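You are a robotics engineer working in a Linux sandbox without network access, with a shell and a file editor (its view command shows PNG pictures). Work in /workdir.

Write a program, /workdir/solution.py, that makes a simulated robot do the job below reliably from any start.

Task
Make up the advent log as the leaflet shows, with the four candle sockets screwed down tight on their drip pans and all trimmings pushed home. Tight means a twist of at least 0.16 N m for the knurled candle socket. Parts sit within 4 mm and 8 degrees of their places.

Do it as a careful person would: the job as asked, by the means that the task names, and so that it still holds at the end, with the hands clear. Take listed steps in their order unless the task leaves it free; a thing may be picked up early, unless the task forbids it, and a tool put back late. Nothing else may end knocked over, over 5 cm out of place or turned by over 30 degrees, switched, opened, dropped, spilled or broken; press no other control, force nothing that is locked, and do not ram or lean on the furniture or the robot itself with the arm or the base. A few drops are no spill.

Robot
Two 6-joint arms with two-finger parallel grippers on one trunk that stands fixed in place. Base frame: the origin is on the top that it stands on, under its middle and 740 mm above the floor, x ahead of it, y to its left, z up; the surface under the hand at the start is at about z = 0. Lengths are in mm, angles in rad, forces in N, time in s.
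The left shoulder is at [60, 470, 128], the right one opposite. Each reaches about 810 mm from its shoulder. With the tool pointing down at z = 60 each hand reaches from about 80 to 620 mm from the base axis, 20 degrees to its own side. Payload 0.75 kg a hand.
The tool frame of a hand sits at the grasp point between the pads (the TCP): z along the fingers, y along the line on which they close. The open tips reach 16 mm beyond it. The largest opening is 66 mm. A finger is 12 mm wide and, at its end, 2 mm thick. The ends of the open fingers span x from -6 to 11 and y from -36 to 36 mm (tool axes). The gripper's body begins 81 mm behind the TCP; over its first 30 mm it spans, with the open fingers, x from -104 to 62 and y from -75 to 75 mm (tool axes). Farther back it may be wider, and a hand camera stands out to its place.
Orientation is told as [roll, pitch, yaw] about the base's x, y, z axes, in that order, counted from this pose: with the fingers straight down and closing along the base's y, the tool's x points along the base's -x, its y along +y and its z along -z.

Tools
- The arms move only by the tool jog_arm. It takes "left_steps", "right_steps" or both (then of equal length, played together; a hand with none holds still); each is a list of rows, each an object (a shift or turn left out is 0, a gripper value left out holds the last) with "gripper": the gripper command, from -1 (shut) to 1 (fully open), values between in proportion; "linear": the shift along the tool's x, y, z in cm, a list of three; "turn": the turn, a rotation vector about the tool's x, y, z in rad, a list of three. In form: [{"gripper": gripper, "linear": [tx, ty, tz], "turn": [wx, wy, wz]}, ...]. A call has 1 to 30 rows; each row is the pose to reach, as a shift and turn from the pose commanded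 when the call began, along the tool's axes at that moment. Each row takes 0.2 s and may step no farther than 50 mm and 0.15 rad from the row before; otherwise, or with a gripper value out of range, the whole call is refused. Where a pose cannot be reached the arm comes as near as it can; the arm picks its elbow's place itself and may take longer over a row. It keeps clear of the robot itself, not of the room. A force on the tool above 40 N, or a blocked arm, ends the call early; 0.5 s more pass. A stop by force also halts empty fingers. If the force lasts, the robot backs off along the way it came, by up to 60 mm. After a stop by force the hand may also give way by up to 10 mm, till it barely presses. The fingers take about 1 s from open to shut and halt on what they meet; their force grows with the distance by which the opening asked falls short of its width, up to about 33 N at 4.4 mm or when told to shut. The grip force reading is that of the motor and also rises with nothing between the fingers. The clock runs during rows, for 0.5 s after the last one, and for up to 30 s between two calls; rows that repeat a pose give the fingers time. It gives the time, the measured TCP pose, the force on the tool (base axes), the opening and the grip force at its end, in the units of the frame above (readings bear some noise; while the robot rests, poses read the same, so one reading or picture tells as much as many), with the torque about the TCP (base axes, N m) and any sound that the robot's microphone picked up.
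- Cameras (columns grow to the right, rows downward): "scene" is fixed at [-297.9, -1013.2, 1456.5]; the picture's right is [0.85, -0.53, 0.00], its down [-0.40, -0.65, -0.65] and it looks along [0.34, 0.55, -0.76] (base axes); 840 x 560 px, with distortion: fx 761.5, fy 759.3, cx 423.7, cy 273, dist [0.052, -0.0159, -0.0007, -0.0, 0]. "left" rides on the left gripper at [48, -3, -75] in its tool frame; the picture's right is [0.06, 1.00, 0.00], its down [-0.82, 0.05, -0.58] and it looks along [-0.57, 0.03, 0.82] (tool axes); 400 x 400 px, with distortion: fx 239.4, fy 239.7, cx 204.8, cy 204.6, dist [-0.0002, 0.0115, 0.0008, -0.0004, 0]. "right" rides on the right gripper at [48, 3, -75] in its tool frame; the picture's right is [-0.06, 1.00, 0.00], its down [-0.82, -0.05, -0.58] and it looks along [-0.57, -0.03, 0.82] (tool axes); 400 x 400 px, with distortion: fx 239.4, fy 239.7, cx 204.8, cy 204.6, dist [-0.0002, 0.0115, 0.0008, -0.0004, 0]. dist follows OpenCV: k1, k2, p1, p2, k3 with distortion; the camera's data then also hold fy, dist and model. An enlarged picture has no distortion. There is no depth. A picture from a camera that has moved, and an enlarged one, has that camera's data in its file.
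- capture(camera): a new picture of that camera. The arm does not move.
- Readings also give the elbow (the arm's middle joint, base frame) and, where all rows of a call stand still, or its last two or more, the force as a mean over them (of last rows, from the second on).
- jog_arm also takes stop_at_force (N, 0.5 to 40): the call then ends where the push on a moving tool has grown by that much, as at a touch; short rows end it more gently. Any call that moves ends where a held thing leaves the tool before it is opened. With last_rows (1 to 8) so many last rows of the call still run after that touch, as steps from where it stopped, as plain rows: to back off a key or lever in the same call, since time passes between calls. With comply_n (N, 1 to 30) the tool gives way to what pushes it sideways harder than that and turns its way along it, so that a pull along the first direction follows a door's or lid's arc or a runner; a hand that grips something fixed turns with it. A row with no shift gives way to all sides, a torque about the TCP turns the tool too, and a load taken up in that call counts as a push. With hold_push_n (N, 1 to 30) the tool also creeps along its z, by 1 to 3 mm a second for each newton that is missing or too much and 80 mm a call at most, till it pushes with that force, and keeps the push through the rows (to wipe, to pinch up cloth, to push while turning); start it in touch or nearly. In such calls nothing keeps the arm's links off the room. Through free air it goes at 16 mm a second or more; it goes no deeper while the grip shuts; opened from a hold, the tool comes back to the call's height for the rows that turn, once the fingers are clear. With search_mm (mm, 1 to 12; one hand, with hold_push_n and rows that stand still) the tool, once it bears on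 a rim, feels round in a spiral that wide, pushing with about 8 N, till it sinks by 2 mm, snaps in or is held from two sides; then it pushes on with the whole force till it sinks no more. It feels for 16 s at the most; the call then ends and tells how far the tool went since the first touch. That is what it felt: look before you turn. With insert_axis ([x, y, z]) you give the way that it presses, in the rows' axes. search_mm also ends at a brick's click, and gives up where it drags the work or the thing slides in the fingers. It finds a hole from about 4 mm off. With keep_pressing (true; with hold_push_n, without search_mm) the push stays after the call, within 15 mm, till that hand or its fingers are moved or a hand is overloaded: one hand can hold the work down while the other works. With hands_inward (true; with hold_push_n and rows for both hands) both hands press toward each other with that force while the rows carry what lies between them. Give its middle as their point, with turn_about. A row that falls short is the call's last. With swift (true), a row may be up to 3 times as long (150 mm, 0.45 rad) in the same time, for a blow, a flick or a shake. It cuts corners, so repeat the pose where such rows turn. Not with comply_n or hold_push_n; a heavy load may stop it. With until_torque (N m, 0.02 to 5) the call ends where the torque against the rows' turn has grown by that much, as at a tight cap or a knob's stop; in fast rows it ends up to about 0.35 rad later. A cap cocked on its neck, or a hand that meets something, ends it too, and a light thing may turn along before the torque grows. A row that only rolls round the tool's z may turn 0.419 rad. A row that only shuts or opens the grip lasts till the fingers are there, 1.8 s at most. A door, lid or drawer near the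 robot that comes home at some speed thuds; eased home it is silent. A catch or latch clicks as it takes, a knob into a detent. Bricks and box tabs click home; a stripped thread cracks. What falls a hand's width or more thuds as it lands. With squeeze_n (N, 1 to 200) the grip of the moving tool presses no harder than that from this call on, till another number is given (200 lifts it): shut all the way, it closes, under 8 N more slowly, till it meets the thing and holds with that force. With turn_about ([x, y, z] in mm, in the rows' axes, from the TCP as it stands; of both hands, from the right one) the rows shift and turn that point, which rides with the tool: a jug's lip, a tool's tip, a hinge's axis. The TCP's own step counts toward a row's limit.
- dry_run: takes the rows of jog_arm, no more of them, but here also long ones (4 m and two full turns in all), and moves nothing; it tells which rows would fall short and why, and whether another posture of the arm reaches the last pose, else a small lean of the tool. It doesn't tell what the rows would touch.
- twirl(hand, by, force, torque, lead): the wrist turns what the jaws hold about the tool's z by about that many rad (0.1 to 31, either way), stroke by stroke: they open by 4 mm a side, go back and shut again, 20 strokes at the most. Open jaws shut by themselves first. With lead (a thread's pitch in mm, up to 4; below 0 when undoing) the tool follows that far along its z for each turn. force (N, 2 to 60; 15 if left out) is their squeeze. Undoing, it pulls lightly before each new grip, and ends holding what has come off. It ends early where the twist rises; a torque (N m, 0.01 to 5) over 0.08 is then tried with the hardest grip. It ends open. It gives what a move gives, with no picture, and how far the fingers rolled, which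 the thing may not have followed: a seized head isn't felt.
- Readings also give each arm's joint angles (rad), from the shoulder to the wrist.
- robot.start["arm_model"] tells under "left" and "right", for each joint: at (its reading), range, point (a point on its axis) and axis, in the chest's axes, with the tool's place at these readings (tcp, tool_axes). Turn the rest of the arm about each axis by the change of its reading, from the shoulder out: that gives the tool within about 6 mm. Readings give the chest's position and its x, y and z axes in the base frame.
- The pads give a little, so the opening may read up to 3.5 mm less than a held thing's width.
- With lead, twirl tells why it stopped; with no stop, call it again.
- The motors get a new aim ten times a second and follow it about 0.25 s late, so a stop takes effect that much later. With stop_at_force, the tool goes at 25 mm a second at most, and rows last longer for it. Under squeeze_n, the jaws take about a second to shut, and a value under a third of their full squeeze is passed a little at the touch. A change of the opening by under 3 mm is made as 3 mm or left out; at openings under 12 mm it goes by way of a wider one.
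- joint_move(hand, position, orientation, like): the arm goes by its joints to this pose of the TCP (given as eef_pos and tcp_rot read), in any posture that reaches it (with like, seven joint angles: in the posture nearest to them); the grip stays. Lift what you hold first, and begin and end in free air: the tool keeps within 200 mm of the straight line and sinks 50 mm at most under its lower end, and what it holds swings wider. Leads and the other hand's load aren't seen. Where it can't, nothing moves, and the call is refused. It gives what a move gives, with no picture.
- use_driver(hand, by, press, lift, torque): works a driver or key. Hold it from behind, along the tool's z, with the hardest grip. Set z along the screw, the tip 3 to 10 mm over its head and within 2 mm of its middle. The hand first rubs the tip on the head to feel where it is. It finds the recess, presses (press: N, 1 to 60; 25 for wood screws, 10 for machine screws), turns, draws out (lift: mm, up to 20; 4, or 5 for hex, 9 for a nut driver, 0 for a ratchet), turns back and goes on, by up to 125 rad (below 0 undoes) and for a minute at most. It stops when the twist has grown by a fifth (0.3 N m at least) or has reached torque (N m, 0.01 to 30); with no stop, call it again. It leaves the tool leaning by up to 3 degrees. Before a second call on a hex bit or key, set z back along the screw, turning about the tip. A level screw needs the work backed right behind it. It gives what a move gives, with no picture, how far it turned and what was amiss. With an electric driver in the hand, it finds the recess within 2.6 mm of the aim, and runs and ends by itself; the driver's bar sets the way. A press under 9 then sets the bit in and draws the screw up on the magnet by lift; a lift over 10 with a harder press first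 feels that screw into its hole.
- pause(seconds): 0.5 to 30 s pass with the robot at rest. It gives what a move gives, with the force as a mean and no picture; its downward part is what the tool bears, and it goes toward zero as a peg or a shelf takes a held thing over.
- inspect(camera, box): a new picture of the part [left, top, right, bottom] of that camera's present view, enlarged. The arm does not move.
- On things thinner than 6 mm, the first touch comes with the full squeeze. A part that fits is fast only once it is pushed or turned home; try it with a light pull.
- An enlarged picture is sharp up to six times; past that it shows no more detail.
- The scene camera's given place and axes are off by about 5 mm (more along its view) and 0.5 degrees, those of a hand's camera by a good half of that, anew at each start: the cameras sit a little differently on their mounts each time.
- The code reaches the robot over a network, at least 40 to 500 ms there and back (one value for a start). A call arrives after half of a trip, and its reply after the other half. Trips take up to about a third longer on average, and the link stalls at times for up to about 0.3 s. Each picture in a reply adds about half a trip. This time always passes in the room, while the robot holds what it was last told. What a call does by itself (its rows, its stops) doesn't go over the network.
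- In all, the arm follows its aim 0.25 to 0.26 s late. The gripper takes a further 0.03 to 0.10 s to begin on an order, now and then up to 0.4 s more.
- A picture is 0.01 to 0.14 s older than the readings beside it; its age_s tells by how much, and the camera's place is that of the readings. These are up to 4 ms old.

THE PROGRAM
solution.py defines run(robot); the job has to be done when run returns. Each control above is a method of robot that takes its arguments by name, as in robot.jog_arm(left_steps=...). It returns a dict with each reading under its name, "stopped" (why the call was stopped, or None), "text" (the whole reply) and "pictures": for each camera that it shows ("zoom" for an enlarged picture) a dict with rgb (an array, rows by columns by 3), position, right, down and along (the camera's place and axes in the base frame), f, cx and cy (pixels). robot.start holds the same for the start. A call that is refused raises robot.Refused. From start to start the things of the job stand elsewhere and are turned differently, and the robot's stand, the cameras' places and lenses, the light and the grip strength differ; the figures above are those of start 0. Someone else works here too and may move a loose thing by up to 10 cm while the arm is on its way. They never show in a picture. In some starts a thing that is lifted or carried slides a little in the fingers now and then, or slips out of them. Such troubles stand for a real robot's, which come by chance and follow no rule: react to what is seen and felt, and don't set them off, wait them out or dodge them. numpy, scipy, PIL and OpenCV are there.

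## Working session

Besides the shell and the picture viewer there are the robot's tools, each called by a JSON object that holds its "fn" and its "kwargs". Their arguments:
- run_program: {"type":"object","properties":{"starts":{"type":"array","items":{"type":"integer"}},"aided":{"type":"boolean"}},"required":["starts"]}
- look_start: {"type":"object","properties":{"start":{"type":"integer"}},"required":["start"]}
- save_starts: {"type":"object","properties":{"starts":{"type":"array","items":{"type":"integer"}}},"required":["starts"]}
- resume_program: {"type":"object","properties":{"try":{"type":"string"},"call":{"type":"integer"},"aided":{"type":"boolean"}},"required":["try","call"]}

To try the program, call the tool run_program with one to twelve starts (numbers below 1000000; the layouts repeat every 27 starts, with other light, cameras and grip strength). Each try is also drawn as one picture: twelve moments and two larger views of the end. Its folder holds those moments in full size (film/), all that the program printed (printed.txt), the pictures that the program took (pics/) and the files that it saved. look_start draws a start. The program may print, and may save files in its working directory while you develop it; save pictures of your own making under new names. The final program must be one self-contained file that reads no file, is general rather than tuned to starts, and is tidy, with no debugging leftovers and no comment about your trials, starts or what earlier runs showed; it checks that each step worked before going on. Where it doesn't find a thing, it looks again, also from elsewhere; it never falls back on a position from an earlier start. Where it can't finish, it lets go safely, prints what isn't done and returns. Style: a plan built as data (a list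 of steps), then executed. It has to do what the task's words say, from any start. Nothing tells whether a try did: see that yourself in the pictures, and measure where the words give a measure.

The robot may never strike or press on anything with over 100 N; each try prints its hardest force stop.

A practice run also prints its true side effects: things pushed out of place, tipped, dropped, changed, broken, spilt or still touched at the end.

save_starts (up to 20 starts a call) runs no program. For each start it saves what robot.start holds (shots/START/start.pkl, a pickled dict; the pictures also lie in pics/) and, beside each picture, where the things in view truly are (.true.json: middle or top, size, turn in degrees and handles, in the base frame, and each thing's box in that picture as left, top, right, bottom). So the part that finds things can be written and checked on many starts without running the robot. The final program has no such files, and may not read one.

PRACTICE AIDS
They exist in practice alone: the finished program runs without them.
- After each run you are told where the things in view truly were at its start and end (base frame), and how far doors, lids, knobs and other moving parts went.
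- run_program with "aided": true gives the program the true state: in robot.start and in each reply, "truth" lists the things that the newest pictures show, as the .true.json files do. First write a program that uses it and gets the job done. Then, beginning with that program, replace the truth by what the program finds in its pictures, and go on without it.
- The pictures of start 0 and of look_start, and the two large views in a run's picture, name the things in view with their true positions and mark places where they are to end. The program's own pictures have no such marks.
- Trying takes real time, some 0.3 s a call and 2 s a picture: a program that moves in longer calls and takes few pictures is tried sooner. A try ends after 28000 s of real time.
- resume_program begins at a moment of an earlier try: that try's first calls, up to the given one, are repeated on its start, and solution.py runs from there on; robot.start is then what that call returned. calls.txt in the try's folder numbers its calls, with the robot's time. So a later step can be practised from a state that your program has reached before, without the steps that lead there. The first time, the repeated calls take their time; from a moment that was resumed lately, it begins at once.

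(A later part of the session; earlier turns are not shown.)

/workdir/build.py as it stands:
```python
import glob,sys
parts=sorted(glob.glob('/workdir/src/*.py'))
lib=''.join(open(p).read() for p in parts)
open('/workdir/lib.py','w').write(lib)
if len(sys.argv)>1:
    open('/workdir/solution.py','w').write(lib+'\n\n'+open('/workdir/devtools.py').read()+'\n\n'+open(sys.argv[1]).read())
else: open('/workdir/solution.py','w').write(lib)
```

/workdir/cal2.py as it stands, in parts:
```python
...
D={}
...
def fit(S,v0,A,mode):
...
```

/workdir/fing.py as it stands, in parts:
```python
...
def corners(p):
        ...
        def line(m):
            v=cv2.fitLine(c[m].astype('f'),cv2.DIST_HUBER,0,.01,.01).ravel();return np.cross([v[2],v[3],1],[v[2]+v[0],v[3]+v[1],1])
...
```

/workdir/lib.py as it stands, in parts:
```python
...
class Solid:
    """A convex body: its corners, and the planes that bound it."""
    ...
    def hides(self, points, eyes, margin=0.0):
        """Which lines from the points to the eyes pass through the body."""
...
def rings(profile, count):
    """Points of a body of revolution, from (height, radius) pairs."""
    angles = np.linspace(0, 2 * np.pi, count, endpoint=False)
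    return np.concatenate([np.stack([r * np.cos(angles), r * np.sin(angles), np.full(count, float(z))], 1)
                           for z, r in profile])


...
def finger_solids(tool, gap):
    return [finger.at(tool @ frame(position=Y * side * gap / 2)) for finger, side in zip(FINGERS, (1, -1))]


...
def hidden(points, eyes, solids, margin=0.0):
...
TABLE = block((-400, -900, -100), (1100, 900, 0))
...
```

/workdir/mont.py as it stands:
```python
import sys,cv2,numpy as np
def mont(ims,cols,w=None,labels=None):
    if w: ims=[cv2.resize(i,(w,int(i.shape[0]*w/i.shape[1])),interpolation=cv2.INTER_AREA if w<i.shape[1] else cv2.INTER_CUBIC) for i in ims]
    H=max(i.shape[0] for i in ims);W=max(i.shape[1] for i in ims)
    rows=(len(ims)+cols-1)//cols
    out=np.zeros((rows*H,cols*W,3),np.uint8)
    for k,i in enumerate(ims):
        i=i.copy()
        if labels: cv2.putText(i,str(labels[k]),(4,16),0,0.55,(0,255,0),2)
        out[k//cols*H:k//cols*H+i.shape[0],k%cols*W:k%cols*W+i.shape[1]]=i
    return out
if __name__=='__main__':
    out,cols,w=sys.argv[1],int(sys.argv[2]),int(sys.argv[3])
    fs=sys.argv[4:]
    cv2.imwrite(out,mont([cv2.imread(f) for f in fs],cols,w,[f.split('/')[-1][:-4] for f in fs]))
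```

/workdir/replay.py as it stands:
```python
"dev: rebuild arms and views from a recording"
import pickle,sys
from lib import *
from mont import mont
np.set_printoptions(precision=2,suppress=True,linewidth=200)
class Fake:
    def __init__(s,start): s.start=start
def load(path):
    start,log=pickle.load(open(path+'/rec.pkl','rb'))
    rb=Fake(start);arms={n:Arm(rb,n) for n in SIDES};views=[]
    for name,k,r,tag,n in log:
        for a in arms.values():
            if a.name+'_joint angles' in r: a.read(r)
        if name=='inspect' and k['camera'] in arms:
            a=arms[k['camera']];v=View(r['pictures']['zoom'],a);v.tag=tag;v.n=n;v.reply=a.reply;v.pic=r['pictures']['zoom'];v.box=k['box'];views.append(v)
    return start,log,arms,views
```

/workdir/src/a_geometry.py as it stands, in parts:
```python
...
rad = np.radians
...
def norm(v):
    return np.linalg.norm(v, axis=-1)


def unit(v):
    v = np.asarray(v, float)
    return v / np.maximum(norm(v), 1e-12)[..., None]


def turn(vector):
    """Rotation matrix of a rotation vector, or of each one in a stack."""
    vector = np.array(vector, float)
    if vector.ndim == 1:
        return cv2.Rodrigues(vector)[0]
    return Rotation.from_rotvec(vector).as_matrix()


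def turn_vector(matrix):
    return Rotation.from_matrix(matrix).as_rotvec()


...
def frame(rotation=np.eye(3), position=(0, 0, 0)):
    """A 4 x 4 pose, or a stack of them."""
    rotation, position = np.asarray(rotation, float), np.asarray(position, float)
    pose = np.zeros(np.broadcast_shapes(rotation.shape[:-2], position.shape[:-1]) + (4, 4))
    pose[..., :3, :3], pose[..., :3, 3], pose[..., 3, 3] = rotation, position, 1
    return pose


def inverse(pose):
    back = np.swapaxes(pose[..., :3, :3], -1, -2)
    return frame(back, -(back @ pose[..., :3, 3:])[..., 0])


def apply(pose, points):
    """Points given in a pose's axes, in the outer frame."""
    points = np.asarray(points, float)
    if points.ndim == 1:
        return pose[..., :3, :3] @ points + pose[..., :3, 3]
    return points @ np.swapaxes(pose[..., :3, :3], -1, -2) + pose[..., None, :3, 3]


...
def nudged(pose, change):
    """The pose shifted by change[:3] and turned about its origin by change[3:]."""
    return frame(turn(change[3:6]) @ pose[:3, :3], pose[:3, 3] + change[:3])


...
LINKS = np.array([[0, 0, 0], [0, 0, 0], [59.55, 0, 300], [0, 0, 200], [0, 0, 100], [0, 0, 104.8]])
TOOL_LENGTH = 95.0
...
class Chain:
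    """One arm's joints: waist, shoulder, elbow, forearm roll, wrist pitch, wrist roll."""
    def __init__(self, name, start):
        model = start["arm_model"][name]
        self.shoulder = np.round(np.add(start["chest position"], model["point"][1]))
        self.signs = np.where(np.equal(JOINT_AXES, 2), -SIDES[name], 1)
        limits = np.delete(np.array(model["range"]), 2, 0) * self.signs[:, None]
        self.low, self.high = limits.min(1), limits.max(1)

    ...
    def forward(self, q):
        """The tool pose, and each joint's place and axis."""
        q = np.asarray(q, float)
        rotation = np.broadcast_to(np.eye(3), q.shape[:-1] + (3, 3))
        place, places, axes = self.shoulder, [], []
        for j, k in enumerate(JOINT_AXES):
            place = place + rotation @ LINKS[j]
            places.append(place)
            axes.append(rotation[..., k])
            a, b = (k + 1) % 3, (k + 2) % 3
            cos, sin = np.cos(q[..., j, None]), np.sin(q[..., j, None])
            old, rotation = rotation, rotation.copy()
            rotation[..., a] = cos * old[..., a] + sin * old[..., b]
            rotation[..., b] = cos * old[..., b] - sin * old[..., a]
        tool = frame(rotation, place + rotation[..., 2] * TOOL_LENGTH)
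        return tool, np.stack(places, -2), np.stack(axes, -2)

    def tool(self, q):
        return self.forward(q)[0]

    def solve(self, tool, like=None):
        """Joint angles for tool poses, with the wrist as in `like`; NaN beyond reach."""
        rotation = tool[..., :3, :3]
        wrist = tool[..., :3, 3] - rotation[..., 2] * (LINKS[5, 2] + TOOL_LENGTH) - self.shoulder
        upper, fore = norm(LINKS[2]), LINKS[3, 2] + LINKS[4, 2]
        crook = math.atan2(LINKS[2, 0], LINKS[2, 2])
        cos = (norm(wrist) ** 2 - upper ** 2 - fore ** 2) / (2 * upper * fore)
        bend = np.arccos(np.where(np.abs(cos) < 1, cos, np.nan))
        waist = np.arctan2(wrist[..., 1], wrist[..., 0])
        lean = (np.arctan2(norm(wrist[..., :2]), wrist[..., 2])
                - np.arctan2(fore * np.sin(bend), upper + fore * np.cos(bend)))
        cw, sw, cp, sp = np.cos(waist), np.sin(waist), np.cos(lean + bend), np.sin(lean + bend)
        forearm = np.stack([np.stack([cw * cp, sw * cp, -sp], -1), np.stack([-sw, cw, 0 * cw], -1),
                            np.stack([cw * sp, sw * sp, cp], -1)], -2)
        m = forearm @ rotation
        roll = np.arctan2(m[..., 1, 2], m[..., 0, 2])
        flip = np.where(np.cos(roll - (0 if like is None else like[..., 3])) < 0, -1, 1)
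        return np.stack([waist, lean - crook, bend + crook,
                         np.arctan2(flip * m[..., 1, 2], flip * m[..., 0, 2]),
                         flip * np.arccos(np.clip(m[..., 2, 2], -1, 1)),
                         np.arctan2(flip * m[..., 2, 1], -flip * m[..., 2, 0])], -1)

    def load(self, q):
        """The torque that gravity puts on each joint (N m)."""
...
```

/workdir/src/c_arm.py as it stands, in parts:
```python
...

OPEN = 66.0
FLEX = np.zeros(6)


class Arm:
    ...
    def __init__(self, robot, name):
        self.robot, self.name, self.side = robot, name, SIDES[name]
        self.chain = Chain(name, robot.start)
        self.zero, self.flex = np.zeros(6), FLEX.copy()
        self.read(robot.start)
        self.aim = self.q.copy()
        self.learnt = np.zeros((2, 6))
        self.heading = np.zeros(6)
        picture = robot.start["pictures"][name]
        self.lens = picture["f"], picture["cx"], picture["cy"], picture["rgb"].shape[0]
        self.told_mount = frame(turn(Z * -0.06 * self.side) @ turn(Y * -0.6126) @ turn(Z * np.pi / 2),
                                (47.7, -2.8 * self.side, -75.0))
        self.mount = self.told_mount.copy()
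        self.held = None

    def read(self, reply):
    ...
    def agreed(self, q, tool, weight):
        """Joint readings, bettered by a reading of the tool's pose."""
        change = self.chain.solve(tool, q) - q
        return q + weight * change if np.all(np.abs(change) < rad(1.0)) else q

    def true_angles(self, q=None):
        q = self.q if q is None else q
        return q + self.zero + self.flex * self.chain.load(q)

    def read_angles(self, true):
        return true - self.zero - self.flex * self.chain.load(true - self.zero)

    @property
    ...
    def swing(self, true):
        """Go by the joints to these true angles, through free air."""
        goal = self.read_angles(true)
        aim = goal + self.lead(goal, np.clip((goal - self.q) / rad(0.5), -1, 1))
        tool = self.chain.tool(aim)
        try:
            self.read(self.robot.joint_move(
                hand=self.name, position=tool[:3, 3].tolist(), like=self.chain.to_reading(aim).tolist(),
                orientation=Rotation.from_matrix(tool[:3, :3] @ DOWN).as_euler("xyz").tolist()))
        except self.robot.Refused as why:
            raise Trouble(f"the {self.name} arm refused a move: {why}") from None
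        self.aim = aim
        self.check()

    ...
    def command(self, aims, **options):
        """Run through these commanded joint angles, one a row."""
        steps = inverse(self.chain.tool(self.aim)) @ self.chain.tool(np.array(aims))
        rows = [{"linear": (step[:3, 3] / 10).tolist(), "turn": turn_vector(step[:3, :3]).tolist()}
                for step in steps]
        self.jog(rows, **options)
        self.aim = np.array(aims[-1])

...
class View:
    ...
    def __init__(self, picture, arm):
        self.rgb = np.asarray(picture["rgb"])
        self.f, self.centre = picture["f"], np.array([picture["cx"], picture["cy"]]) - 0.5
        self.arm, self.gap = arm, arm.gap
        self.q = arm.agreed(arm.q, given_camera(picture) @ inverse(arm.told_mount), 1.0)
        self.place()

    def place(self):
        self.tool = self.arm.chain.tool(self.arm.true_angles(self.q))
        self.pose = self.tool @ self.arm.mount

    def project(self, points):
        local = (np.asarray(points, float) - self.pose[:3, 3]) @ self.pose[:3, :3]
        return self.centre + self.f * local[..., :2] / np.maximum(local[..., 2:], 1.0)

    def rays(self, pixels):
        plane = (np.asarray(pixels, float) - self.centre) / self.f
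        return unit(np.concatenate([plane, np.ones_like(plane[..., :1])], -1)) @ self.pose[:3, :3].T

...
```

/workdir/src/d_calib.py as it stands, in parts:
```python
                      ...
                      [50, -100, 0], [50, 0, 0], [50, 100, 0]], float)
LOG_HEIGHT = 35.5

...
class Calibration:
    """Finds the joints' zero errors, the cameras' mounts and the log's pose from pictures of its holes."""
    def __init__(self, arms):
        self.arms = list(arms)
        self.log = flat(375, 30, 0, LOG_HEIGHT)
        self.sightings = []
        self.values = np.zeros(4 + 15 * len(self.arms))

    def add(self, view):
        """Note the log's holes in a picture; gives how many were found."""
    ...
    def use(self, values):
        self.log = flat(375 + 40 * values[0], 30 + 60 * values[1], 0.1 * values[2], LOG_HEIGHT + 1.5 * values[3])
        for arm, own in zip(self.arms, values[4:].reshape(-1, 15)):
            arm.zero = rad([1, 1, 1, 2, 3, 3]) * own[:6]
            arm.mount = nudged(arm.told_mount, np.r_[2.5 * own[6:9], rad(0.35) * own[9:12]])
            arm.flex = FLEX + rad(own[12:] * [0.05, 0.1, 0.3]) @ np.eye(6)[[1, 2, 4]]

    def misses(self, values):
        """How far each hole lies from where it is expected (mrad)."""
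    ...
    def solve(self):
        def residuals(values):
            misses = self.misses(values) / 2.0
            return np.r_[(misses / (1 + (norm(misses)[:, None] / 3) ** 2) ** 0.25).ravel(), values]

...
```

```bash
cd /workdir && cat > t.py <<'E'
from cal2 import *
for mode in (['base'],['base','scale'],['base','dir'],['base','sin','cos'],['base','sgn']):
    R=[fit(*D[p],mode) for p in D]
    print(mode,'med',np.array([r[0] for r in R]),'cost',np.array([r[1] for r in R]).round(),'logz',np.array([35.5+1.5*r[2][3] for r in R]).round(1))
    E=np.concatenate([r[2][34:].reshape(2,-1) for r in R]);print('      mean',E.mean(0),'sd',E.std(0))
    if len(mode)==1:
        for r in R:
            x=r[2];print('  log',375+40*x[0],30+60*x[1],np.degrees(.1*x[2]))
            for o,e in zip(x[4:34].reshape(2,15),x[34:].reshape(2,6)): print('    ',o[:6]*[1,1,1,2,3,3],o[6:9]*2.5,o[9:12]*.35,o[12:]*[.05,.1,.3],e[:5]*[2,2,2,.23,.23])
E
python3 t.py
```

```text
['base'] med [1.33 1.34 1.42 1.28 1.25] cost [248. 265. 267. 247. 234.] logz [35.8 35.3 35.9 35.2 35.3]
      mean [-0.    0.01  0.    0.02  0.76  0.  ] sd [0.08 0.83 0.14 0.74 0.84 0.  ]
  log 378.2352003712693 9.762828780575628 0.142120861845568
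     [-0.34 -0.18 -0.23  1.27  0.25  2.26] [ 0.85  0.42 -3.51] [-0.04 -0.07  0.02] [ 0.02 -0.   -0.06] [ 0.19 -1.23 -0.2  -0.16  0.51]
     [ 1.15  0.21 -0.3  -3.4  -0.14 -3.3 ] [-1.21 -3.4   0.49] [0.32 0.16 0.01] [ 0.02 -0.06  0.02] [-0.19  1.25 -0.26 -0.01  0.2 ]
  log 384.0715090869667 12.932070618503236 0.24230836709926806
     [-1.05 -0.    0.39  3.67 -2.05  4.16] [ 5.86 -0.56 -4.07] [-0.09 -0.22  0.06] [ 0.03 -0.04 -0.04] [-0.27 -0.13  0.37 -0.    0.04]
     [ 0.01  0.1  -0.26  0.78 -2.8   0.84] [-3.17 -0.39  0.37] [0.07 0.08 0.01] [0.01 0.03 0.02] [ 0.25  0.15 -0.01  0.12  0.18]
  log 372.46322972690893 11.31046117568858 0.01431340817642231
     [ 0.62  0.11  0.02 -2.05  1.09  2.69] [ 2.6   1.56 -1.87] [ 0.34 -0.15  0.01] [ 0.01 -0.   -0.14] [-0.12  2.93 -0.49 -0.21 -0.02]
     [-1.09 -0.4   0.01  3.98  1.55 -0.43] [ 2.18 -2.75  3.  ] [-0.03 -0.1   0.04] [ 0.03 -0.02 -0.11] [ 0.12 -2.91 -0.25  0.34  0.46]
  log 375.1094974148358 8.983557679909381 -0.09060483121811341
     [ 0.44 -0.23  0.01 -1.93  0.25 -0.41] [-1.77 -0.87  2.74] [0.2  0.19 0.01] [0.03 0.03 0.05] [ 0.07  0.68  0.21 -0.2   0.24]
     [-0.12 -0.26  0.53  0.2  -0.32  0.68] [-0.69  0.86  1.01] [ 0.26  0.13 -0.01] [ 0.03 -0.    0.04] [-0.07 -0.66  0.3   0.21  0.21]
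  log 376.4314139603469 10.050856400735505 0.05688411499109937
     [-0.67  0.13  0.1   2.24 -0.13 -1.51] [ 0.72  0.95 -0.07] [-0.03 -0.06 -0.04] [0.04 0.02 0.08] [ 0.06 -1.74  0.04  0.01 -0.15]
     [ 0.95  0.03  0.3  -2.66 -0.37 -0.  ] [ 2.96 -0.05  1.85] [-0.06  0.14  0.  ] [ 0.02 -0.01  0.07] [-0.06  1.76  0.35 -0.07  0.09]
['base', 'scale'] med [1.18 1.26 1.27 1.19 1.14] cost [228. 252. 241. 213. 207.] logz [35.6 35.5 36.2 35.6 35.1]
      mean [-0.    0.01 -0.04 -0.03  0.84  0.   -0.25 -0.55 -0.52 -0.03 -0.23 -0.  ] sd [0.09 0.69 0.24 0.69 0.86 0.   0.17 0.17 0.12 0.13 0.11 0.05]
['base', 'dir'] med [1.31 1.23 1.22 1.24 1.21] cost [235. 247. 236. 223. 221.] logz [35.7 35.3 35.7 35.5 35.3]
      mean [-0.    0.01  0.01 -0.01  0.78  0.   -0.04 -0.06 -0.08 -0.08 -0.    0.04] sd [0.08 0.8  0.15 0.75 0.85 0.   0.03 0.09 0.06 0.07 0.09 0.13]
['base', 'sin', 'cos'] med [1.14 1.24 1.16 1.17 1.09] cost [216. 231. 216. 204. 191.] logz [35.5 35.  36.  35.5 34.8]
      mean [-0.    0.01  0.06  0.01  0.74  0.   -0.32 -0.31  0.32 -0.27  0.24 -0.13 -0.04  0.43  0.3   0.05  0.06  0.14] sd [0.08 0.7  0.27 0.86 0.88 0.   0.23 0.18 0.17 0.17 0.14 0.1  0.34 0.22 0.16 0.19 0.17 0.32]
['base', 'sgn'] med [1.3  1.29 1.36 1.3  1.24] cost [247. 259. 264. 239. 232.] logz [35.8 35.3 36.  35.2 35.3]
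      mean [-0.    0.01 -0.01  0.04  0.85  0.    0.   -0.01  0.01 -0.04  0.11  0.  ] sd [0.08 0.85 0.16 0.7  0.84 0.   0.   0.03 0.04 0.1  0.09 0.  ]
```

```bash
cd /workdir && python3 - <<'E'
s=open('src/a_geometry.py').read()
s=s.replace('''        self.shoulder = np.round(np.add(start["chest position"], model["point"][1]))
''','''        self.shoulder = np.round(np.add(start["chest position"], model["point"][1]))
        self.footing = np.eye(3)
''')
s=s.replace('np.broadcast_to(np.eye(3), q.shape[:-1] + (3, 3))','np.broadcast_to(self.footing, q.shape[:-1] + (3, 3))')
s=s.replace('''        rotation = tool[..., :3, :3]
        wrist = tool[..., :3, 3] - rotation[..., 2] * (LINKS[5, 2] + TOOL_LENGTH) - self.shoulder
''','''        rotation = self.footing.T @ tool[..., :3, :3]
        wrist = (tool[..., :3, 3] - self.shoulder) @ self.footing - rotation[..., 2] * (LINKS[5, 2] + TOOL_LENGTH)
''')
open('src/a_geometry.py','w').write(s)
s=open('src/c_arm.py').read()
s=s.replace('''FLEX = np.zeros(6)
''','')
s=s.replace('''        self.chain = Chain(name, robot.start)
        self.zero, self.flex = np.zeros(6), FLEX.copy()
''','''        self.told, self.chain = Chain(name, robot.start), Chain(name, robot.start)
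        self.zero, self.flex, self.gain = np.zeros((3, 6))
''')
s=s.replace('change = self.chain.solve(tool, q) - q','change = self.told.solve(tool, q) - q')
s=s.replace('''        return q + self.zero + self.flex * self.chain.load(q)
''','''        return q + self.error(q)
''').replace('''        return true - self.zero - self.flex * self.chain.load(true - self.zero)
''','''        return true - self.error(true - self.zero)

    def error(self, q):
        return self.zero + self.gain * (q - USUAL_ANGLES) + self.flex * self.told.load(q)
''')
s=s.replace('OPEN = 66.0\n','OPEN = 66.0\nUSUAL_ANGLES = np.array([0, 0.2, 1.4, 0, 1.4, 0])\n')
s=s.replace('tool = self.chain.tool(aim)','tool = self.told.tool(aim)').replace('inverse(self.chain.tool(self.aim)) @ self.chain.tool(np.array(aims))','inverse(self.told.tool(self.aim)) @ self.told.tool(np.array(aims))')
open('src/c_arm.py','w').write(s)
s=open('src/d_calib.py').read()
s=s.replace('4 + 15 * len','4 + 22 * len').replace('reshape(-1, 15)','reshape(-1, 22)')
s=s.replace('''            arm.flex = FLEX + rad(own[12:] * [0.05, 0.1, 0.3]) @ np.eye(6)[[1, 2, 4]]
''','''            arm.flex = rad(own[12:15] * [0.04, 0.08, 0.2] + [0.03, 0, 0]) @ np.eye(6)[[1, 2, 4]]
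            arm.gain = rad(own[15:17] * 0.2 - 0.2) @ np.eye(6)[[1, 2]]
            arm.chain.shoulder = arm.told.shoulder + own[17:20] * [2, 2.5, 1]
            arm.chain.footing = turn(np.r_[rad(0.25) * own[20:22], 0])
''').replace('LOG_HEIGHT + 1.5 * values[3]','LOG_HEIGHT + 0.3 * values[3]').replace('self.misses(values) / 2.0','self.misses(values) / 1.3').replace('rad([1, 1, 1, 2, 3, 3])','rad([0.8, 0.4, 0.4, 3, 2, 3])').replace('rad(0.35) * own[9:12]','rad(0.3) * own[9:12]')
open('src/d_calib.py','w').write(s)
E
python3 build.py; cat >> replay.py <<'E'
def calibrated(path):
    import os
    start,log,arms,views=load(path);c=Calibration(arms.values());f=path+'/cal.pkl'
    if os.path.exists(f): c.values=pickle.load(open(f,'rb'));c.use(c.values)
    else:
        for v in views:
            if v.tag=='cal': v.place();c.add(v)
        solve=c.solve;c.solve=lambda:0
        for v in views:
            if v.tag=='survey': v.place();c.add(v)
        solve();pickle.dump(c.values,open(f,'wb'))
    for v in views: v.place()
    return start,log,arms,views,c
E
cat > t.py <<'E'
from replay import *
import glob
ims=[];O=[]
for path in [p for p in sorted(glob.glob('runs/00[89]*')) if '23' not in p]:
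    start,log,arms,views,c=calibrated(path)
    for h,a in arms.items():
        row=[]
        for v,s in zip([v for v in views if v.tag=='tips' and v.arm is a],(-1,1)):
            g=cv2.GaussianBlur(v.rgb[...,0].astype('f'),(0,0),1.5);dark=g<(np.percentile(g,5)+np.percentile(g,90))/2
            ct=max(cv2.findContours(dark.astype('u1'),0,1)[0],key=cv2.contourArea)[:,0].astype(float)
            p1=ct[(ct@[-s*.25,-1]).argmax()];near=ct[norm(ct-p1)<140];p2=near[(near@[-s,.1]).argmax()]
            im=v.rgb[...,::-1].copy()
            for p in (p1,p2):
                cv2.circle(im,p.astype(int),5,(0,255,0));r=v.tool[:3,:3].T@v.rays(p);e=a.mount[:3,3];row+=list((e+r*(16-e[2])/r[2])[:2])
            ims.append(im)
        O.append(row);print(path[-7:],h,np.array(row),a.mount[:3,3]-a.told_mount[:3,3],v.gap)
print(np.mean(O,0),np.std(O,0))
cv2.imwrite('v/a.png',mont(ims[:8],8,230))
E
python3 t.py
```

```text
start13 left [  6.89 -14.21   1.8  -14.33  22.11  28.81   9.37  29.09] [ 1.26  0.11 -2.28] 66.1
start13 right [ 20.25 -20.76  11.33 -13.5    5.75  14.5    1.08  14.7 ] [-2.07 -3.8   0.82] 66.1
_start2 left [  5.02 -15.1    0.09 -15.23  21.9   31.83   9.77  31.78] [ 0.01 -0.58  1.38] 65.9
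_start2 right [  8.52 -32.97  -1.31 -32.93   9.16  14.03   3.58  14.21] [ 1.47 -1.91 -1.75] 65.9
_start9 left [  8.79 -15.09   4.42 -14.85  22.22  31.3    9.92  30.96] [ 1.74 -0.15  1.63] 66.0
_start9 right [  9.39 -33.14  -0.6  -33.02   8.77  13.59   2.72  13.57] [ 3.38  3.41 -4.37] 66.0
_start0 left [  5.21 -14.48   0.46 -14.2   22.13  27.74  18.57  24.76] [ 0.9   0.49 -3.67] 66.1
_start0 right [ 21.17 -30.03   9.28 -28.52   6.69  14.92   0.47  15.03] [-1.15 -3.46  0.35] 66.1
start10 left [  6.44 -13.98   1.13 -13.56  24.06  37.03  10.93  36.74] [ 5.86 -0.53 -4.23] 65.9
start10 right [  8.68 -32.86  -1.58 -32.8    9.05  32.91   2.73  22.99] [-3.12 -0.48  0.17] 65.9
start19 left [ 20.11 -13.58   6.95 -13.89  22.86  36.14  10.29  35.77] [ 2.63  1.51 -1.95] 66.1
start19 right [  8.38 -33.19  -1.86 -33.16  10.94  13.96   6.08  14.15] [ 2.21 -2.79  2.9 ] 66.1
start20 left [  7.65 -15.71   2.21 -15.49  21.2   30.29   9.17  30.8 ] [-1.77 -0.82  2.11] 65.9
start20 right [  8.15 -33.18  -2.03 -33.11   8.18  14.8    1.83  14.76] [-0.69  0.81  0.83] 65.9
start25 left [  6.65 -14.78   1.97 -14.45  22.12  32.7   10.25  30.69] [ 0.71  1.06 -0.43] 66.0
start25 right [  8.85 -33.05  -1.41 -33.1   11.12  14.07   5.04  14.2 ] [ 3.   -0.17  1.63] 66.0
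[ 10.01 -22.88   1.93 -22.26  15.52  24.29   6.99  23.39] [5.2  8.76 3.96 9.   6.94 9.11 4.71 8.56]
```

View /workdir/v/a.png

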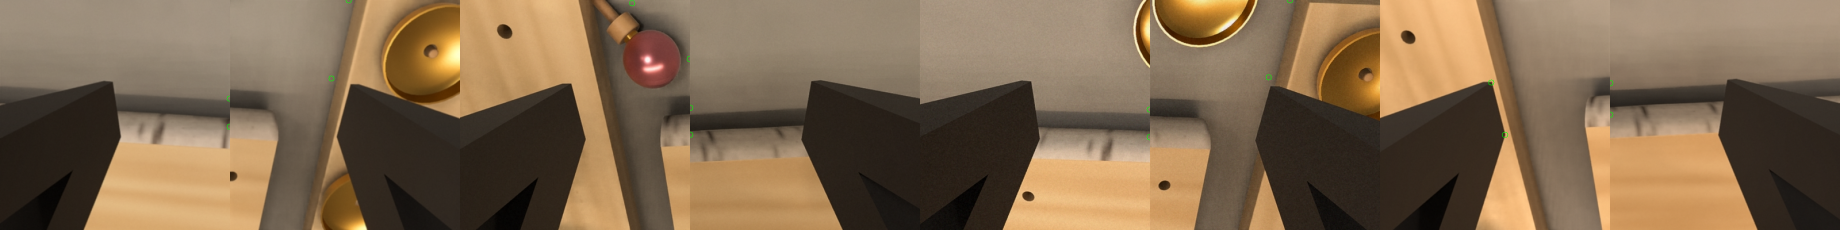

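```bash
cd /workdir && sed -i 's/^LOG_HEIGHT = 35.5/LOG_HEIGHT = 35.8/' src/d_calib.py && cat > src/e1_parts.py <<'E'


# -------------------------------------------------------------------- parts

BRASS, RED, GREEN, SCALES, WOOD = range(5)


class Kind:
    """A sort of part, as convex pieces stacked along its z from the foot: (material, profile or corners)."""

    def __init__(self, name, middle, *pieces):
        self.name, self.middle = name, Z * middle
        self.materials = [material for material, _ in pieces]
        self.colour = self.materials[-1]
        fine, coarse = ([rings(shape, count) if len(shape[0]) == 2 else np.array(shape) for _, shape in pieces]
                        for count in (40, 12))
        self.pieces, self.solids = fine, [Solid(corners) for corners in coarse]
        self.corners = np.concatenate(coarse)
        self.height = self.corners[:, 2].max()
        self.balls = np.c_[self.corners, np.zeros(len(self.corners))]


def star_point(k, centre=70.0, long=24.0, short=10.5, half=2.5):
    angles = 2 * np.pi * (k + np.array([-0.5, 0, 0.5, 0])) / 5
    return [(r * np.sin(a), y, centre + r * np.cos(a)) for a, r in zip(angles, (short, long, short, 0))
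            for y in (-half, half)]


PIN = (WOOD, [(0, 1.5), (4, 3), (18, 3)])
COLLAR = (WOOD, [(18, 7.5), (28, 7.5)])
PAN = Kind("drip pan", 5.5, (BRASS, [(0, 26), (2, 27), (11, 27)]))
SOCKET = Kind("socket", 20, (BRASS, [(0, 8), (10, 8)]), (BRASS, [(10, 12), (12, 14), (35, 14)]))
CANDLE = Kind("candle", 50, (RED, [(0, 10.5), (85, 10.5), (95, 1.5)]))
TREE = Kind("tree", 55, PIN, COLLAR, (GREEN, [(36, 12), (39, 16.5), (96, 1.5)]))
STAR = Kind("star", 68, PIN, COLLAR, (WOOD, [(28, 2), (58, 2)]), *[(BRASS, star_point(k)) for k in range(5)])
CONE = Kind("pine cone", 46, PIN, COLLAR, (SCALES, [(29, 9), (35, 16), (43, 18), (55, 14), (67, 5)]))
BAUBLE = Kind("bauble", 43.5, PIN, COLLAR,
              (RED, [(43.5 - 14.8 * np.cos(a), 14.8 * np.sin(a)) for a in np.linspace(0.2, 3.0, 11)]))
FLOWER = Kind("poinsettia", 41, PIN, COLLAR, (RED, [(35, 6), (40, 23), (47, 12)]))


@dataclass(eq=False)
class Part:
    kind: Kind
    pose: np.ndarray
    score: float = 0.0
    quality: float = 0.0

    @property
    def middle(self):
        return apply(self.pose, self.kind.middle)

    @property
    def axis(self):
        return self.pose[:3, 2]

    @property
    def solids(self):
        return [solid.at(self.pose) for solid in self.kind.solids]
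E
cat > src/e2_fit.py <<'E'


# ------------------------------------------------------------------- seeing

def ramp(values, low, high):
    return np.clip((values - low) / (high - low), 0, 1)


def blur(image, sigma):
    return cv2.GaussianBlur(image, (0, 0), max(sigma, 0.3))


def grey_of(views):
    """The colour cast of a camera, from the grey table top in its pictures."""
    logs = np.log(np.concatenate([view.rgb[:140:4, ::4].reshape(-1, 3) for view in views]) + 4.0)
    ratios = -np.diff(logs[(logs.min(1) > 4.2) & (logs.max(1) < 5.4)], axis=1)
    ratios = ratios[(ratios[:, 1] < np.percentile(ratios[:, 1], 15) + 0.12) & (ratios[:, 0] < 0.4)]
    return np.median(ratios, 0)


def materials(view, distance):
    """For each pixel: its colour (logarithms), and how much it looks like each material."""
    if view.maps is None:
        scale = view.f / distance
        rgb = blur(view.rgb.astype("f"), max(0.6, 0.15 * scale))
        logs = np.log(rgb + 6)
        warm, yellow = np.moveaxis(-np.diff(logs, axis=2) - view.arm.grey, 2, 0)
        brass = np.maximum(ramp(yellow, 0.48, 0.72), ramp(yellow - 1.5 * warm, 0.2, 0.35) * ramp(rgb[..., 0], 170, 220))
        brass = np.maximum(brass, ramp(rgb[..., 1], 236, 248))
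        red = ramp(warm - yellow, 0.1, 0.28) * ramp(warm, 0.15, 0.3)
        soft = np.log(blur(rgb, 0.7 * scale) + 6)
        green = ramp(soft[..., 1] - soft[..., 0] + view.arm.grey[0], 0.0, 0.16)
        rough = blur(np.abs(logs[..., 1] - blur(logs[..., 1], max(1.3 * scale, 1.2))), max(1.2 * scale, 1.0))
        scales = ramp(rough, 0.05, 0.11) * (1 - ramp(yellow, 0.2, 0.36)) * (1 - red) * (1 - green)
        scales = blur(scales * (1 - ramp(soft[..., 1], 4.9, 5.2)), 0.5 * scale)
        wood = ramp(yellow, 0.1, 0.2) * ramp(warm, 0.04, 0.11) * (1 - ramp(yellow, 0.7, 0.9)) * (1 - red)
        view.maps = logs, [layer.astype("f") for layer in (brass, red, green, scales, wood)]
    return view.maps


def outline(kind, pose, view, solids, spacing):
    """Points on the visible outline of a part: places, pixels, outward normals, materials."""
    eye = apply(inverse(pose), view.pose[:3, 3])
    step = spacing * view.f / norm(eye - kind.middle)
    hulls, found = [], []
    for piece in kind.pieces:
        places = apply(pose, piece)
        pixels = view.project(places)
        order = cv2.convexHull(pixels.astype("f"), returnPoints=False)[:, 0]
        order = np.r_[order, order[0]]
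        edges = np.diff(pixels[order], axis=0)
        run = np.r_[0, np.cumsum(norm(edges))]
        count = int(np.clip(run[-1] / step, 3, 400))
        at = (np.arange(count) + 0.5) * run[-1] / count
        edge = np.searchsorted(run, at) - 1
        share = ((at - run[edge]) / (run[edge + 1] - run[edge]))[:, None]
        normals = unit(edges[:, ::-1] * (1, -1))
        hulls.append((normals, np.sum(normals * pixels[order[:-1]], 1)))
        found.append((places[order[edge]] * (1 - share) + places[order[edge + 1]] * share, normals[edge]))
    owner = np.repeat(np.arange(len(found)), [len(places) for places, _ in found])
    places, normals = (np.concatenate(column) for column in zip(*found))
    pixels, material = view.project(places), np.array(kind.materials)[owner]
    seen = np.all((pixels > 2) & (pixels < len(view.rgb) - 3), 1)
    for j, (sides, offsets) in enumerate(hulls):
        inside = ((pixels + normals * 0.5 * step / spacing) @ sides.T < offsets).all(1) & (owner != j)
        low, high = kind.pieces[j][:, 2].min(), kind.pieces[j][:, 2].max()
        nearer = np.where(owner < j, eye[2] > low, eye[2] < high)
        seen &= ~(inside & (nearer | (material == kind.materials[j])))
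    if seen.any():
        seen[seen] = ~hidden(places[seen], view.pose[:3, 3], solids, -0.5)
    return places[seen], pixels[seen], normals[seen], material[seen]


def edge_evidence(view, places, pixels, normals, material, reach):
    """For each outline point: how far out along its normal the best edge lies (mm), and how good it is."""
    distance = norm(places.mean(0) - view.pose[:3, 3])
    logs, layers = materials(view, distance)
    scale, step = view.f / distance, reach / 8
    window = int(np.clip(round(max(1.0, 1.5 / scale) / step), 3, 12))
    offsets = (np.arange(-8 - window, 8 + window) + 0.5) * step
    lines = (pixels[:, None] + normals[:, None] * offsets[:, None] * scale).astype("f")
    likeness = np.zeros(lines.shape[:2], "f")
    for m in np.unique(material):
        likeness[material == m] = cv2.remap(layers[m], lines[material == m], None, cv2.INTER_LINEAR)
    colours = cv2.remap(logs, lines, None, cv2.INTER_LINEAR, borderMode=cv2.BORDER_REPLICATE)

    def both_sides(values, width):
        total = np.cumsum(np.concatenate([0 * values[:, :1], values], 1), 1)
        at = np.arange(window, window + 17)
        return (total[:, at] - total[:, at - width]) / width, (total[:, at + width] - total[:, at]) / width

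    inner, outer = both_sides(likeness, window)
    contrast = norm(np.subtract(*both_sides(colours, max(2, window // 2))))
    contrast = contrast / (contrast + 0.2)
    plain = (material == WOOD)[:, None]
    evidence = inner * np.where(plain, 0.25 * (1 - outer) + 0.75 * contrast, 0.65 * (1 - outer) + 0.35 * contrast)
    evidence -= np.where(plain, 0.18, 0.3)
    best = (evidence[:, 1:-1] - 0.1 * (np.arange(-7, 8) / 8) ** 2).argmax(1) + 1
    before, peak, after = (evidence[np.arange(len(best)), best + k] for k in (-1, 0, 1))
    fine = np.clip(0.5 * (after - before) / np.maximum(2 * peak - before - after, 1e-3), -1, 1)
    return (best - 8 + fine) * step, peak


def in_the_way(view, point, solids):
    solids = list(solids) + finger_solids(view.tool, view.gap)
    return [solid for solid in solids if solid.hides(point[None], view.pose[:3, 3], 50.0)[0]]


def fit(part, scenes, reaches, freedom=(8, 8, 8, 0.4, 0.4, 0.4), spacing=2.0, anchor=None):
    """Fit a part's outline to pictures; `scenes` pairs each with the solids that may hide the part."""
    kind = part.kind
    centred = frame(position=kind.middle)
    pose = part.pose @ centred
    anchor = pose if anchor is None else anchor @ centred
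    stiffness = np.diag(1 / np.square(freedom))
    for reach in reaches:
        rows, misses, goods = [np.zeros((0, 6))], [[]], [[]]
        for view, solids in scenes:
            places, pixels, normals, material = outline(kind, pose @ inverse(centred), view, solids, spacing)
            if len(places) < 3:
                continue
            miss, good = edge_evidence(view, places, pixels, normals, material, reach)
            local = (places - view.pose[:3, 3]) @ view.pose[:3, :3]
            push = np.c_[normals, -np.sum(normals * local[:, :2], 1) / local[:, 2]] @ view.pose[:3, :3].T
            push *= (norm(local.mean(0)) / local[:, 2])[:, None]
            rows.append(np.c_[push, np.cross(places - pose[:3, 3], push)])
            misses.append(miss)
            goods.append(np.c_[good, np.where(np.isin(material, (GREEN, SCALES)) | (kind is FLOWER) & (material == RED),
                                              0.12, 1.0)])
        rows, miss = np.concatenate(rows), np.concatenate(misses)
        good, smooth = np.concatenate(goods[1:] or [np.zeros((0, 2))]).T
        drift = np.r_[pose[:3, 3] - anchor[:3, 3], turn_vector(pose[:3, :3] @ anchor[:3, :3].T)]
        change = np.zeros(6)
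        for tight in (1.0, 0.5, 0.3):
            spread = (tight * reach) ** 2 + 0.15 / smooth
            weight = np.maximum(good, 0) * spacing / (spread + (miss - rows @ change) ** 2) / 6
            change = np.linalg.solve((rows.T * weight) @ rows + stiffness, (rows.T * weight) @ miss - stiffness @ drift)
        pose = nudged(pose, change)
    agreement = np.where(good > 0, good / (1 + (miss - rows @ change) ** 2 * smooth / 2), good)
    return Part(kind, pose @ inverse(centred), agreement.sum() * spacing / len(scenes), agreement.sum() / (len(good) + 5))
E
python3 - <<'E'
s=open('/workdir/src/c_arm.py').read()
s=s.replace("        self.arm, self.gap = arm, arm.gap\n","        self.arm, self.gap, self.maps = arm, arm.gap, None\n").replace("        self.held = None\n","        self.grey = np.array([0.1, 0.1])\n        self.held = None\n")
open('/workdir/src/c_arm.py','w').write(s)
E
python3 build.py; cat >> replay.py <<'E'
KN={'pan':PAN,'socket':SOCKET,'candle':CANDLE,'tree':TREE,'star':STAR,'cone':CONE,'bauble':BAUBLE,'poinsettia':FLOWER}
def greys(arms,views):
    for a in arms.values():
        vs=[v for v in views if v.arm is a and v.tag in('cal','survey')]
        if vs: a.grey=grey_of(vs)
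def draw(v,parts,solids=(),col=(0,255,0)):
    im=np.ascontiguousarray(v.rgb[...,::-1])
    for p in parts:
        for u in outline(p.kind,p.pose,v,in_the_way(v,p.middle,solids),1.5)[1]: cv2.circle(im,np.round(u*8).astype(int),7,col,-1,cv2.LINE_AA,3)
    return im
E
cat > t.py <<'E'
from replay import *
import glob,time
res=[]
for path in [p for p in sorted(glob.glob('runs/009*')) if '23' not in p]:
    start,log,arms,views,c=calibrated(path);greys(arms,views)
    print(path,[a.grey for a in arms.values()])
    for tag in dict.fromkeys(v.tag for v in views if v.tag.startswith('part')):
        _,n,x,y=tag.split();K=KN[n];vs=[v for v in views if v.tag==tag]
        t=min(start['truth'],key=lambda t:norm(np.array(t['centre'][:2])-[int(x),int(y)]))
        if n=='socket': t=dict(centre=[int(x),int(y),18],tilt=90,yaw=0)
        sc=[(v,in_the_way(v,np.array(t['centre']),[TABLE])) for v in vs];H=[];t0=time.time()
        for yaw in (np.arange(12)*np.pi/6 if t['tilt']>3 else [0]):
            R=turn(Z*yaw)@turn(Y*rad(t['tilt']))@turn(Z*np.pi/2)
            H.append(fit(Part(K,frame(R,t['centre']-R@[0,0,K.height/2])),sc,(12,8,5,3,2,1.5)))
        p=max(H,key=lambda p:p.score);p=fit(p,sc,(2,1.5,1.2,1.2),spacing=1)
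        res.append((path,tag,n,p.pose,t,p.score,p.quality))
pickle.dump(res,open('fit0.pkl','wb'))
for n in KN:
    r=[x for x in res if x[2]==n];print(n,[ '%d/%.2f t%d/%d'%(x[5],x[6],np.degrees(np.arccos(x[3][2,2])),x[4]['tilt']) for x in r])
E
time python3 t.py
```

```text
runs/009_start0 [array([0.12, 0.18]), array([0.09, 0.14])]
runs/009_start10 [array([0.09, 0.14]), array([0.12, 0.17])]
runs/009_start19 [array([0.13, 0.16]), array([0.09, 0.15])]
runs/009_start20 [array([0.08, 0.14]), array([0.08, 0.13])]
runs/009_start25 [array([0.16, 0.19]), array([0.14, 0.19])]
pan ['41/0.28 t14/0', '27/0.16 t7/0', '37/0.22 t12/0', '48/0.30 t13/0', '42/0.29 t14/0', '32/0.19 t11/0', '48/0.30 t13/0', '40/0.27 t14/0', '34/0.20 t5/0', '37/0.22 t9/0', '36/0.22 t12/0', '47/0.28 t12/0', '37/0.25 t14/0', '31/0.18 t5/0', '39/0.23 t9/0', '31/0.18 t11/0', '41/0.27 t14/0', '35/0.20 t5/0', '32/0.19 t12/0', '48/0.31 t12/0']
socket ['15/0.14 t96/90', '7/0.06 t99/90', '40/0.32 t94/90', '12/0.11 t97/90', '16/0.14 t96/90', '13/0.11 t90/90', '42/0.33 t92/90', '15/0.12 t85/90', '12/0.09 t90/90', '14/0.12 t93/90', '25/0.20 t91/90', '14/0.13 t97/90', '20/0.17 t99/90', '13/0.11 t95/90', '16/0.13 t81/90', '17/0.15 t92/90', '13/0.11 t79/90', '12/0.10 t94/90', '10/0.09 t97/90', '25/0.20 t90/90']
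candle ['36/0.23 t2/0', '35/0.22 t2/0', '36/0.22 t2/0', '38/0.24 t2/0', '31/0.20 t2/0']
tree ['66/0.31 t105/105', '65/0.33 t104/104', '71/0.32 t104/104', '59/0.28 t104/105', '5/0.04 t3/0', '61/0.29 t104/104', '61/0.25 t103/104', '68/0.29 t104/105', '4/0.03 t2/0', '58/0.27 t104/104']
star ['78/0.27 t89/92', '81/0.27 t91/92', '27/0.15 t1/0', '85/0.29 t90/92', '27/0.15 t2/0']
cone ['7/0.05 t11/0', '9/0.07 t1/0', '43/0.22 t88/90', '7/0.05 t2/0', '5/0.04 t0/0', '3/0.03 t3/0', '8/0.06 t10/0', '6/0.05 t1/0', '13/0.09 t24/37', '8/0.06 t2/0']
bauble ['60/0.40 t72/73', '53/0.33 t72/73', '65/0.41 t71/73', '62/0.41 t72/73', '60/0.38 t72/73', '50/0.33 t41/41', '46/0.37 t0/0', '67/0.41 t71/73', '65/0.39 t72/73']
poinsettia ['26/0.17 t1/0', '21/0.15 t0/0', '34/0.21 t55/58', '22/0.15 t0/0']
real	0m9.038s
user	0m8.792s
sys	0m0.352s
```

```bash
cd /workdir && cat > t2.py <<'E'
from replay import *
res=pickle.load(open('fit0.pkl','rb'));C={};ims=[]
def get(path):
    if path not in C: C[path]=calibrated(path);greys(C[path][2],C[path][3])
    return C[path][3]
for n,k in (('socket',0),('socket',1),('tree',0),('star',0),('cone',0),('bauble',0),('poinsettia',0),('candle',0),('pan',0)):
    r=sorted([x for x in res if x[2]==n],key=lambda x:-x[5])[k];P=r[3];K=KN[n]
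    v=min([v for v in get(r[0]) if v.tag==r[1]],key=lambda v:abs(unit(v.pose[:3,3]-P[:3,3])@P[:3,2]))
    e=unit(v.pose[:3,3]-apply(P,K.middle));x=unit(np.cross(P[:3,2],e)) if n!='star' else P[:3,0]
    print(n,'view angle',np.degrees(np.arcsin(e@P[:3,2])).round())
    sc=6;H=106 if K.height>60 else 60;w=30 if n in('star','pan','poinsettia') else 20
    us,zs=np.meshgrid(np.arange(-w,w,1/sc),np.arange(H-4,-4,-1/sc))
    uv=v.project(P[:3,3]+us[...,None]*x+zs[...,None]*P[:3,2]).astype('f')
    im=cv2.remap(draw(v,[Part(K,P)]) if n in('pan','candle') else np.ascontiguousarray(v.rgb[...,::-1]),uv,None,cv2.INTER_CUBIC);im=(255*(im/255.)**.75).astype('u1')
    for u in range(-w,w,10): cv2.line(im,((u+w)*sc,0),((u+w)*sc,800),(255,200,0),1)
    for z in range(0,H-4,10): y=(H-4-z)*sc;cv2.line(im,(0,y),(720,y),(255,200,0),1);cv2.putText(im,str(z),(2,y-2),0,.4,(0,0,255))
    ims.append(im)
tall=np.concatenate([i for i in ims if len(i)>400],1);low=np.concatenate([i for i in ims if len(i)<400],1)
cv2.imwrite('v/a.png',mont([tall,low],1)[:len(tall)+len(low)])
E
python3 t2.py
```

```text
socket view angle -2.0
socket view angle 16.0
tree view angle -8.0
star view angle -27.0
cone view angle -20.0
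bauble view angle -25.0
poinsettia view angle 19.0
candle view angle 51.0
pan view angle 49.0
```

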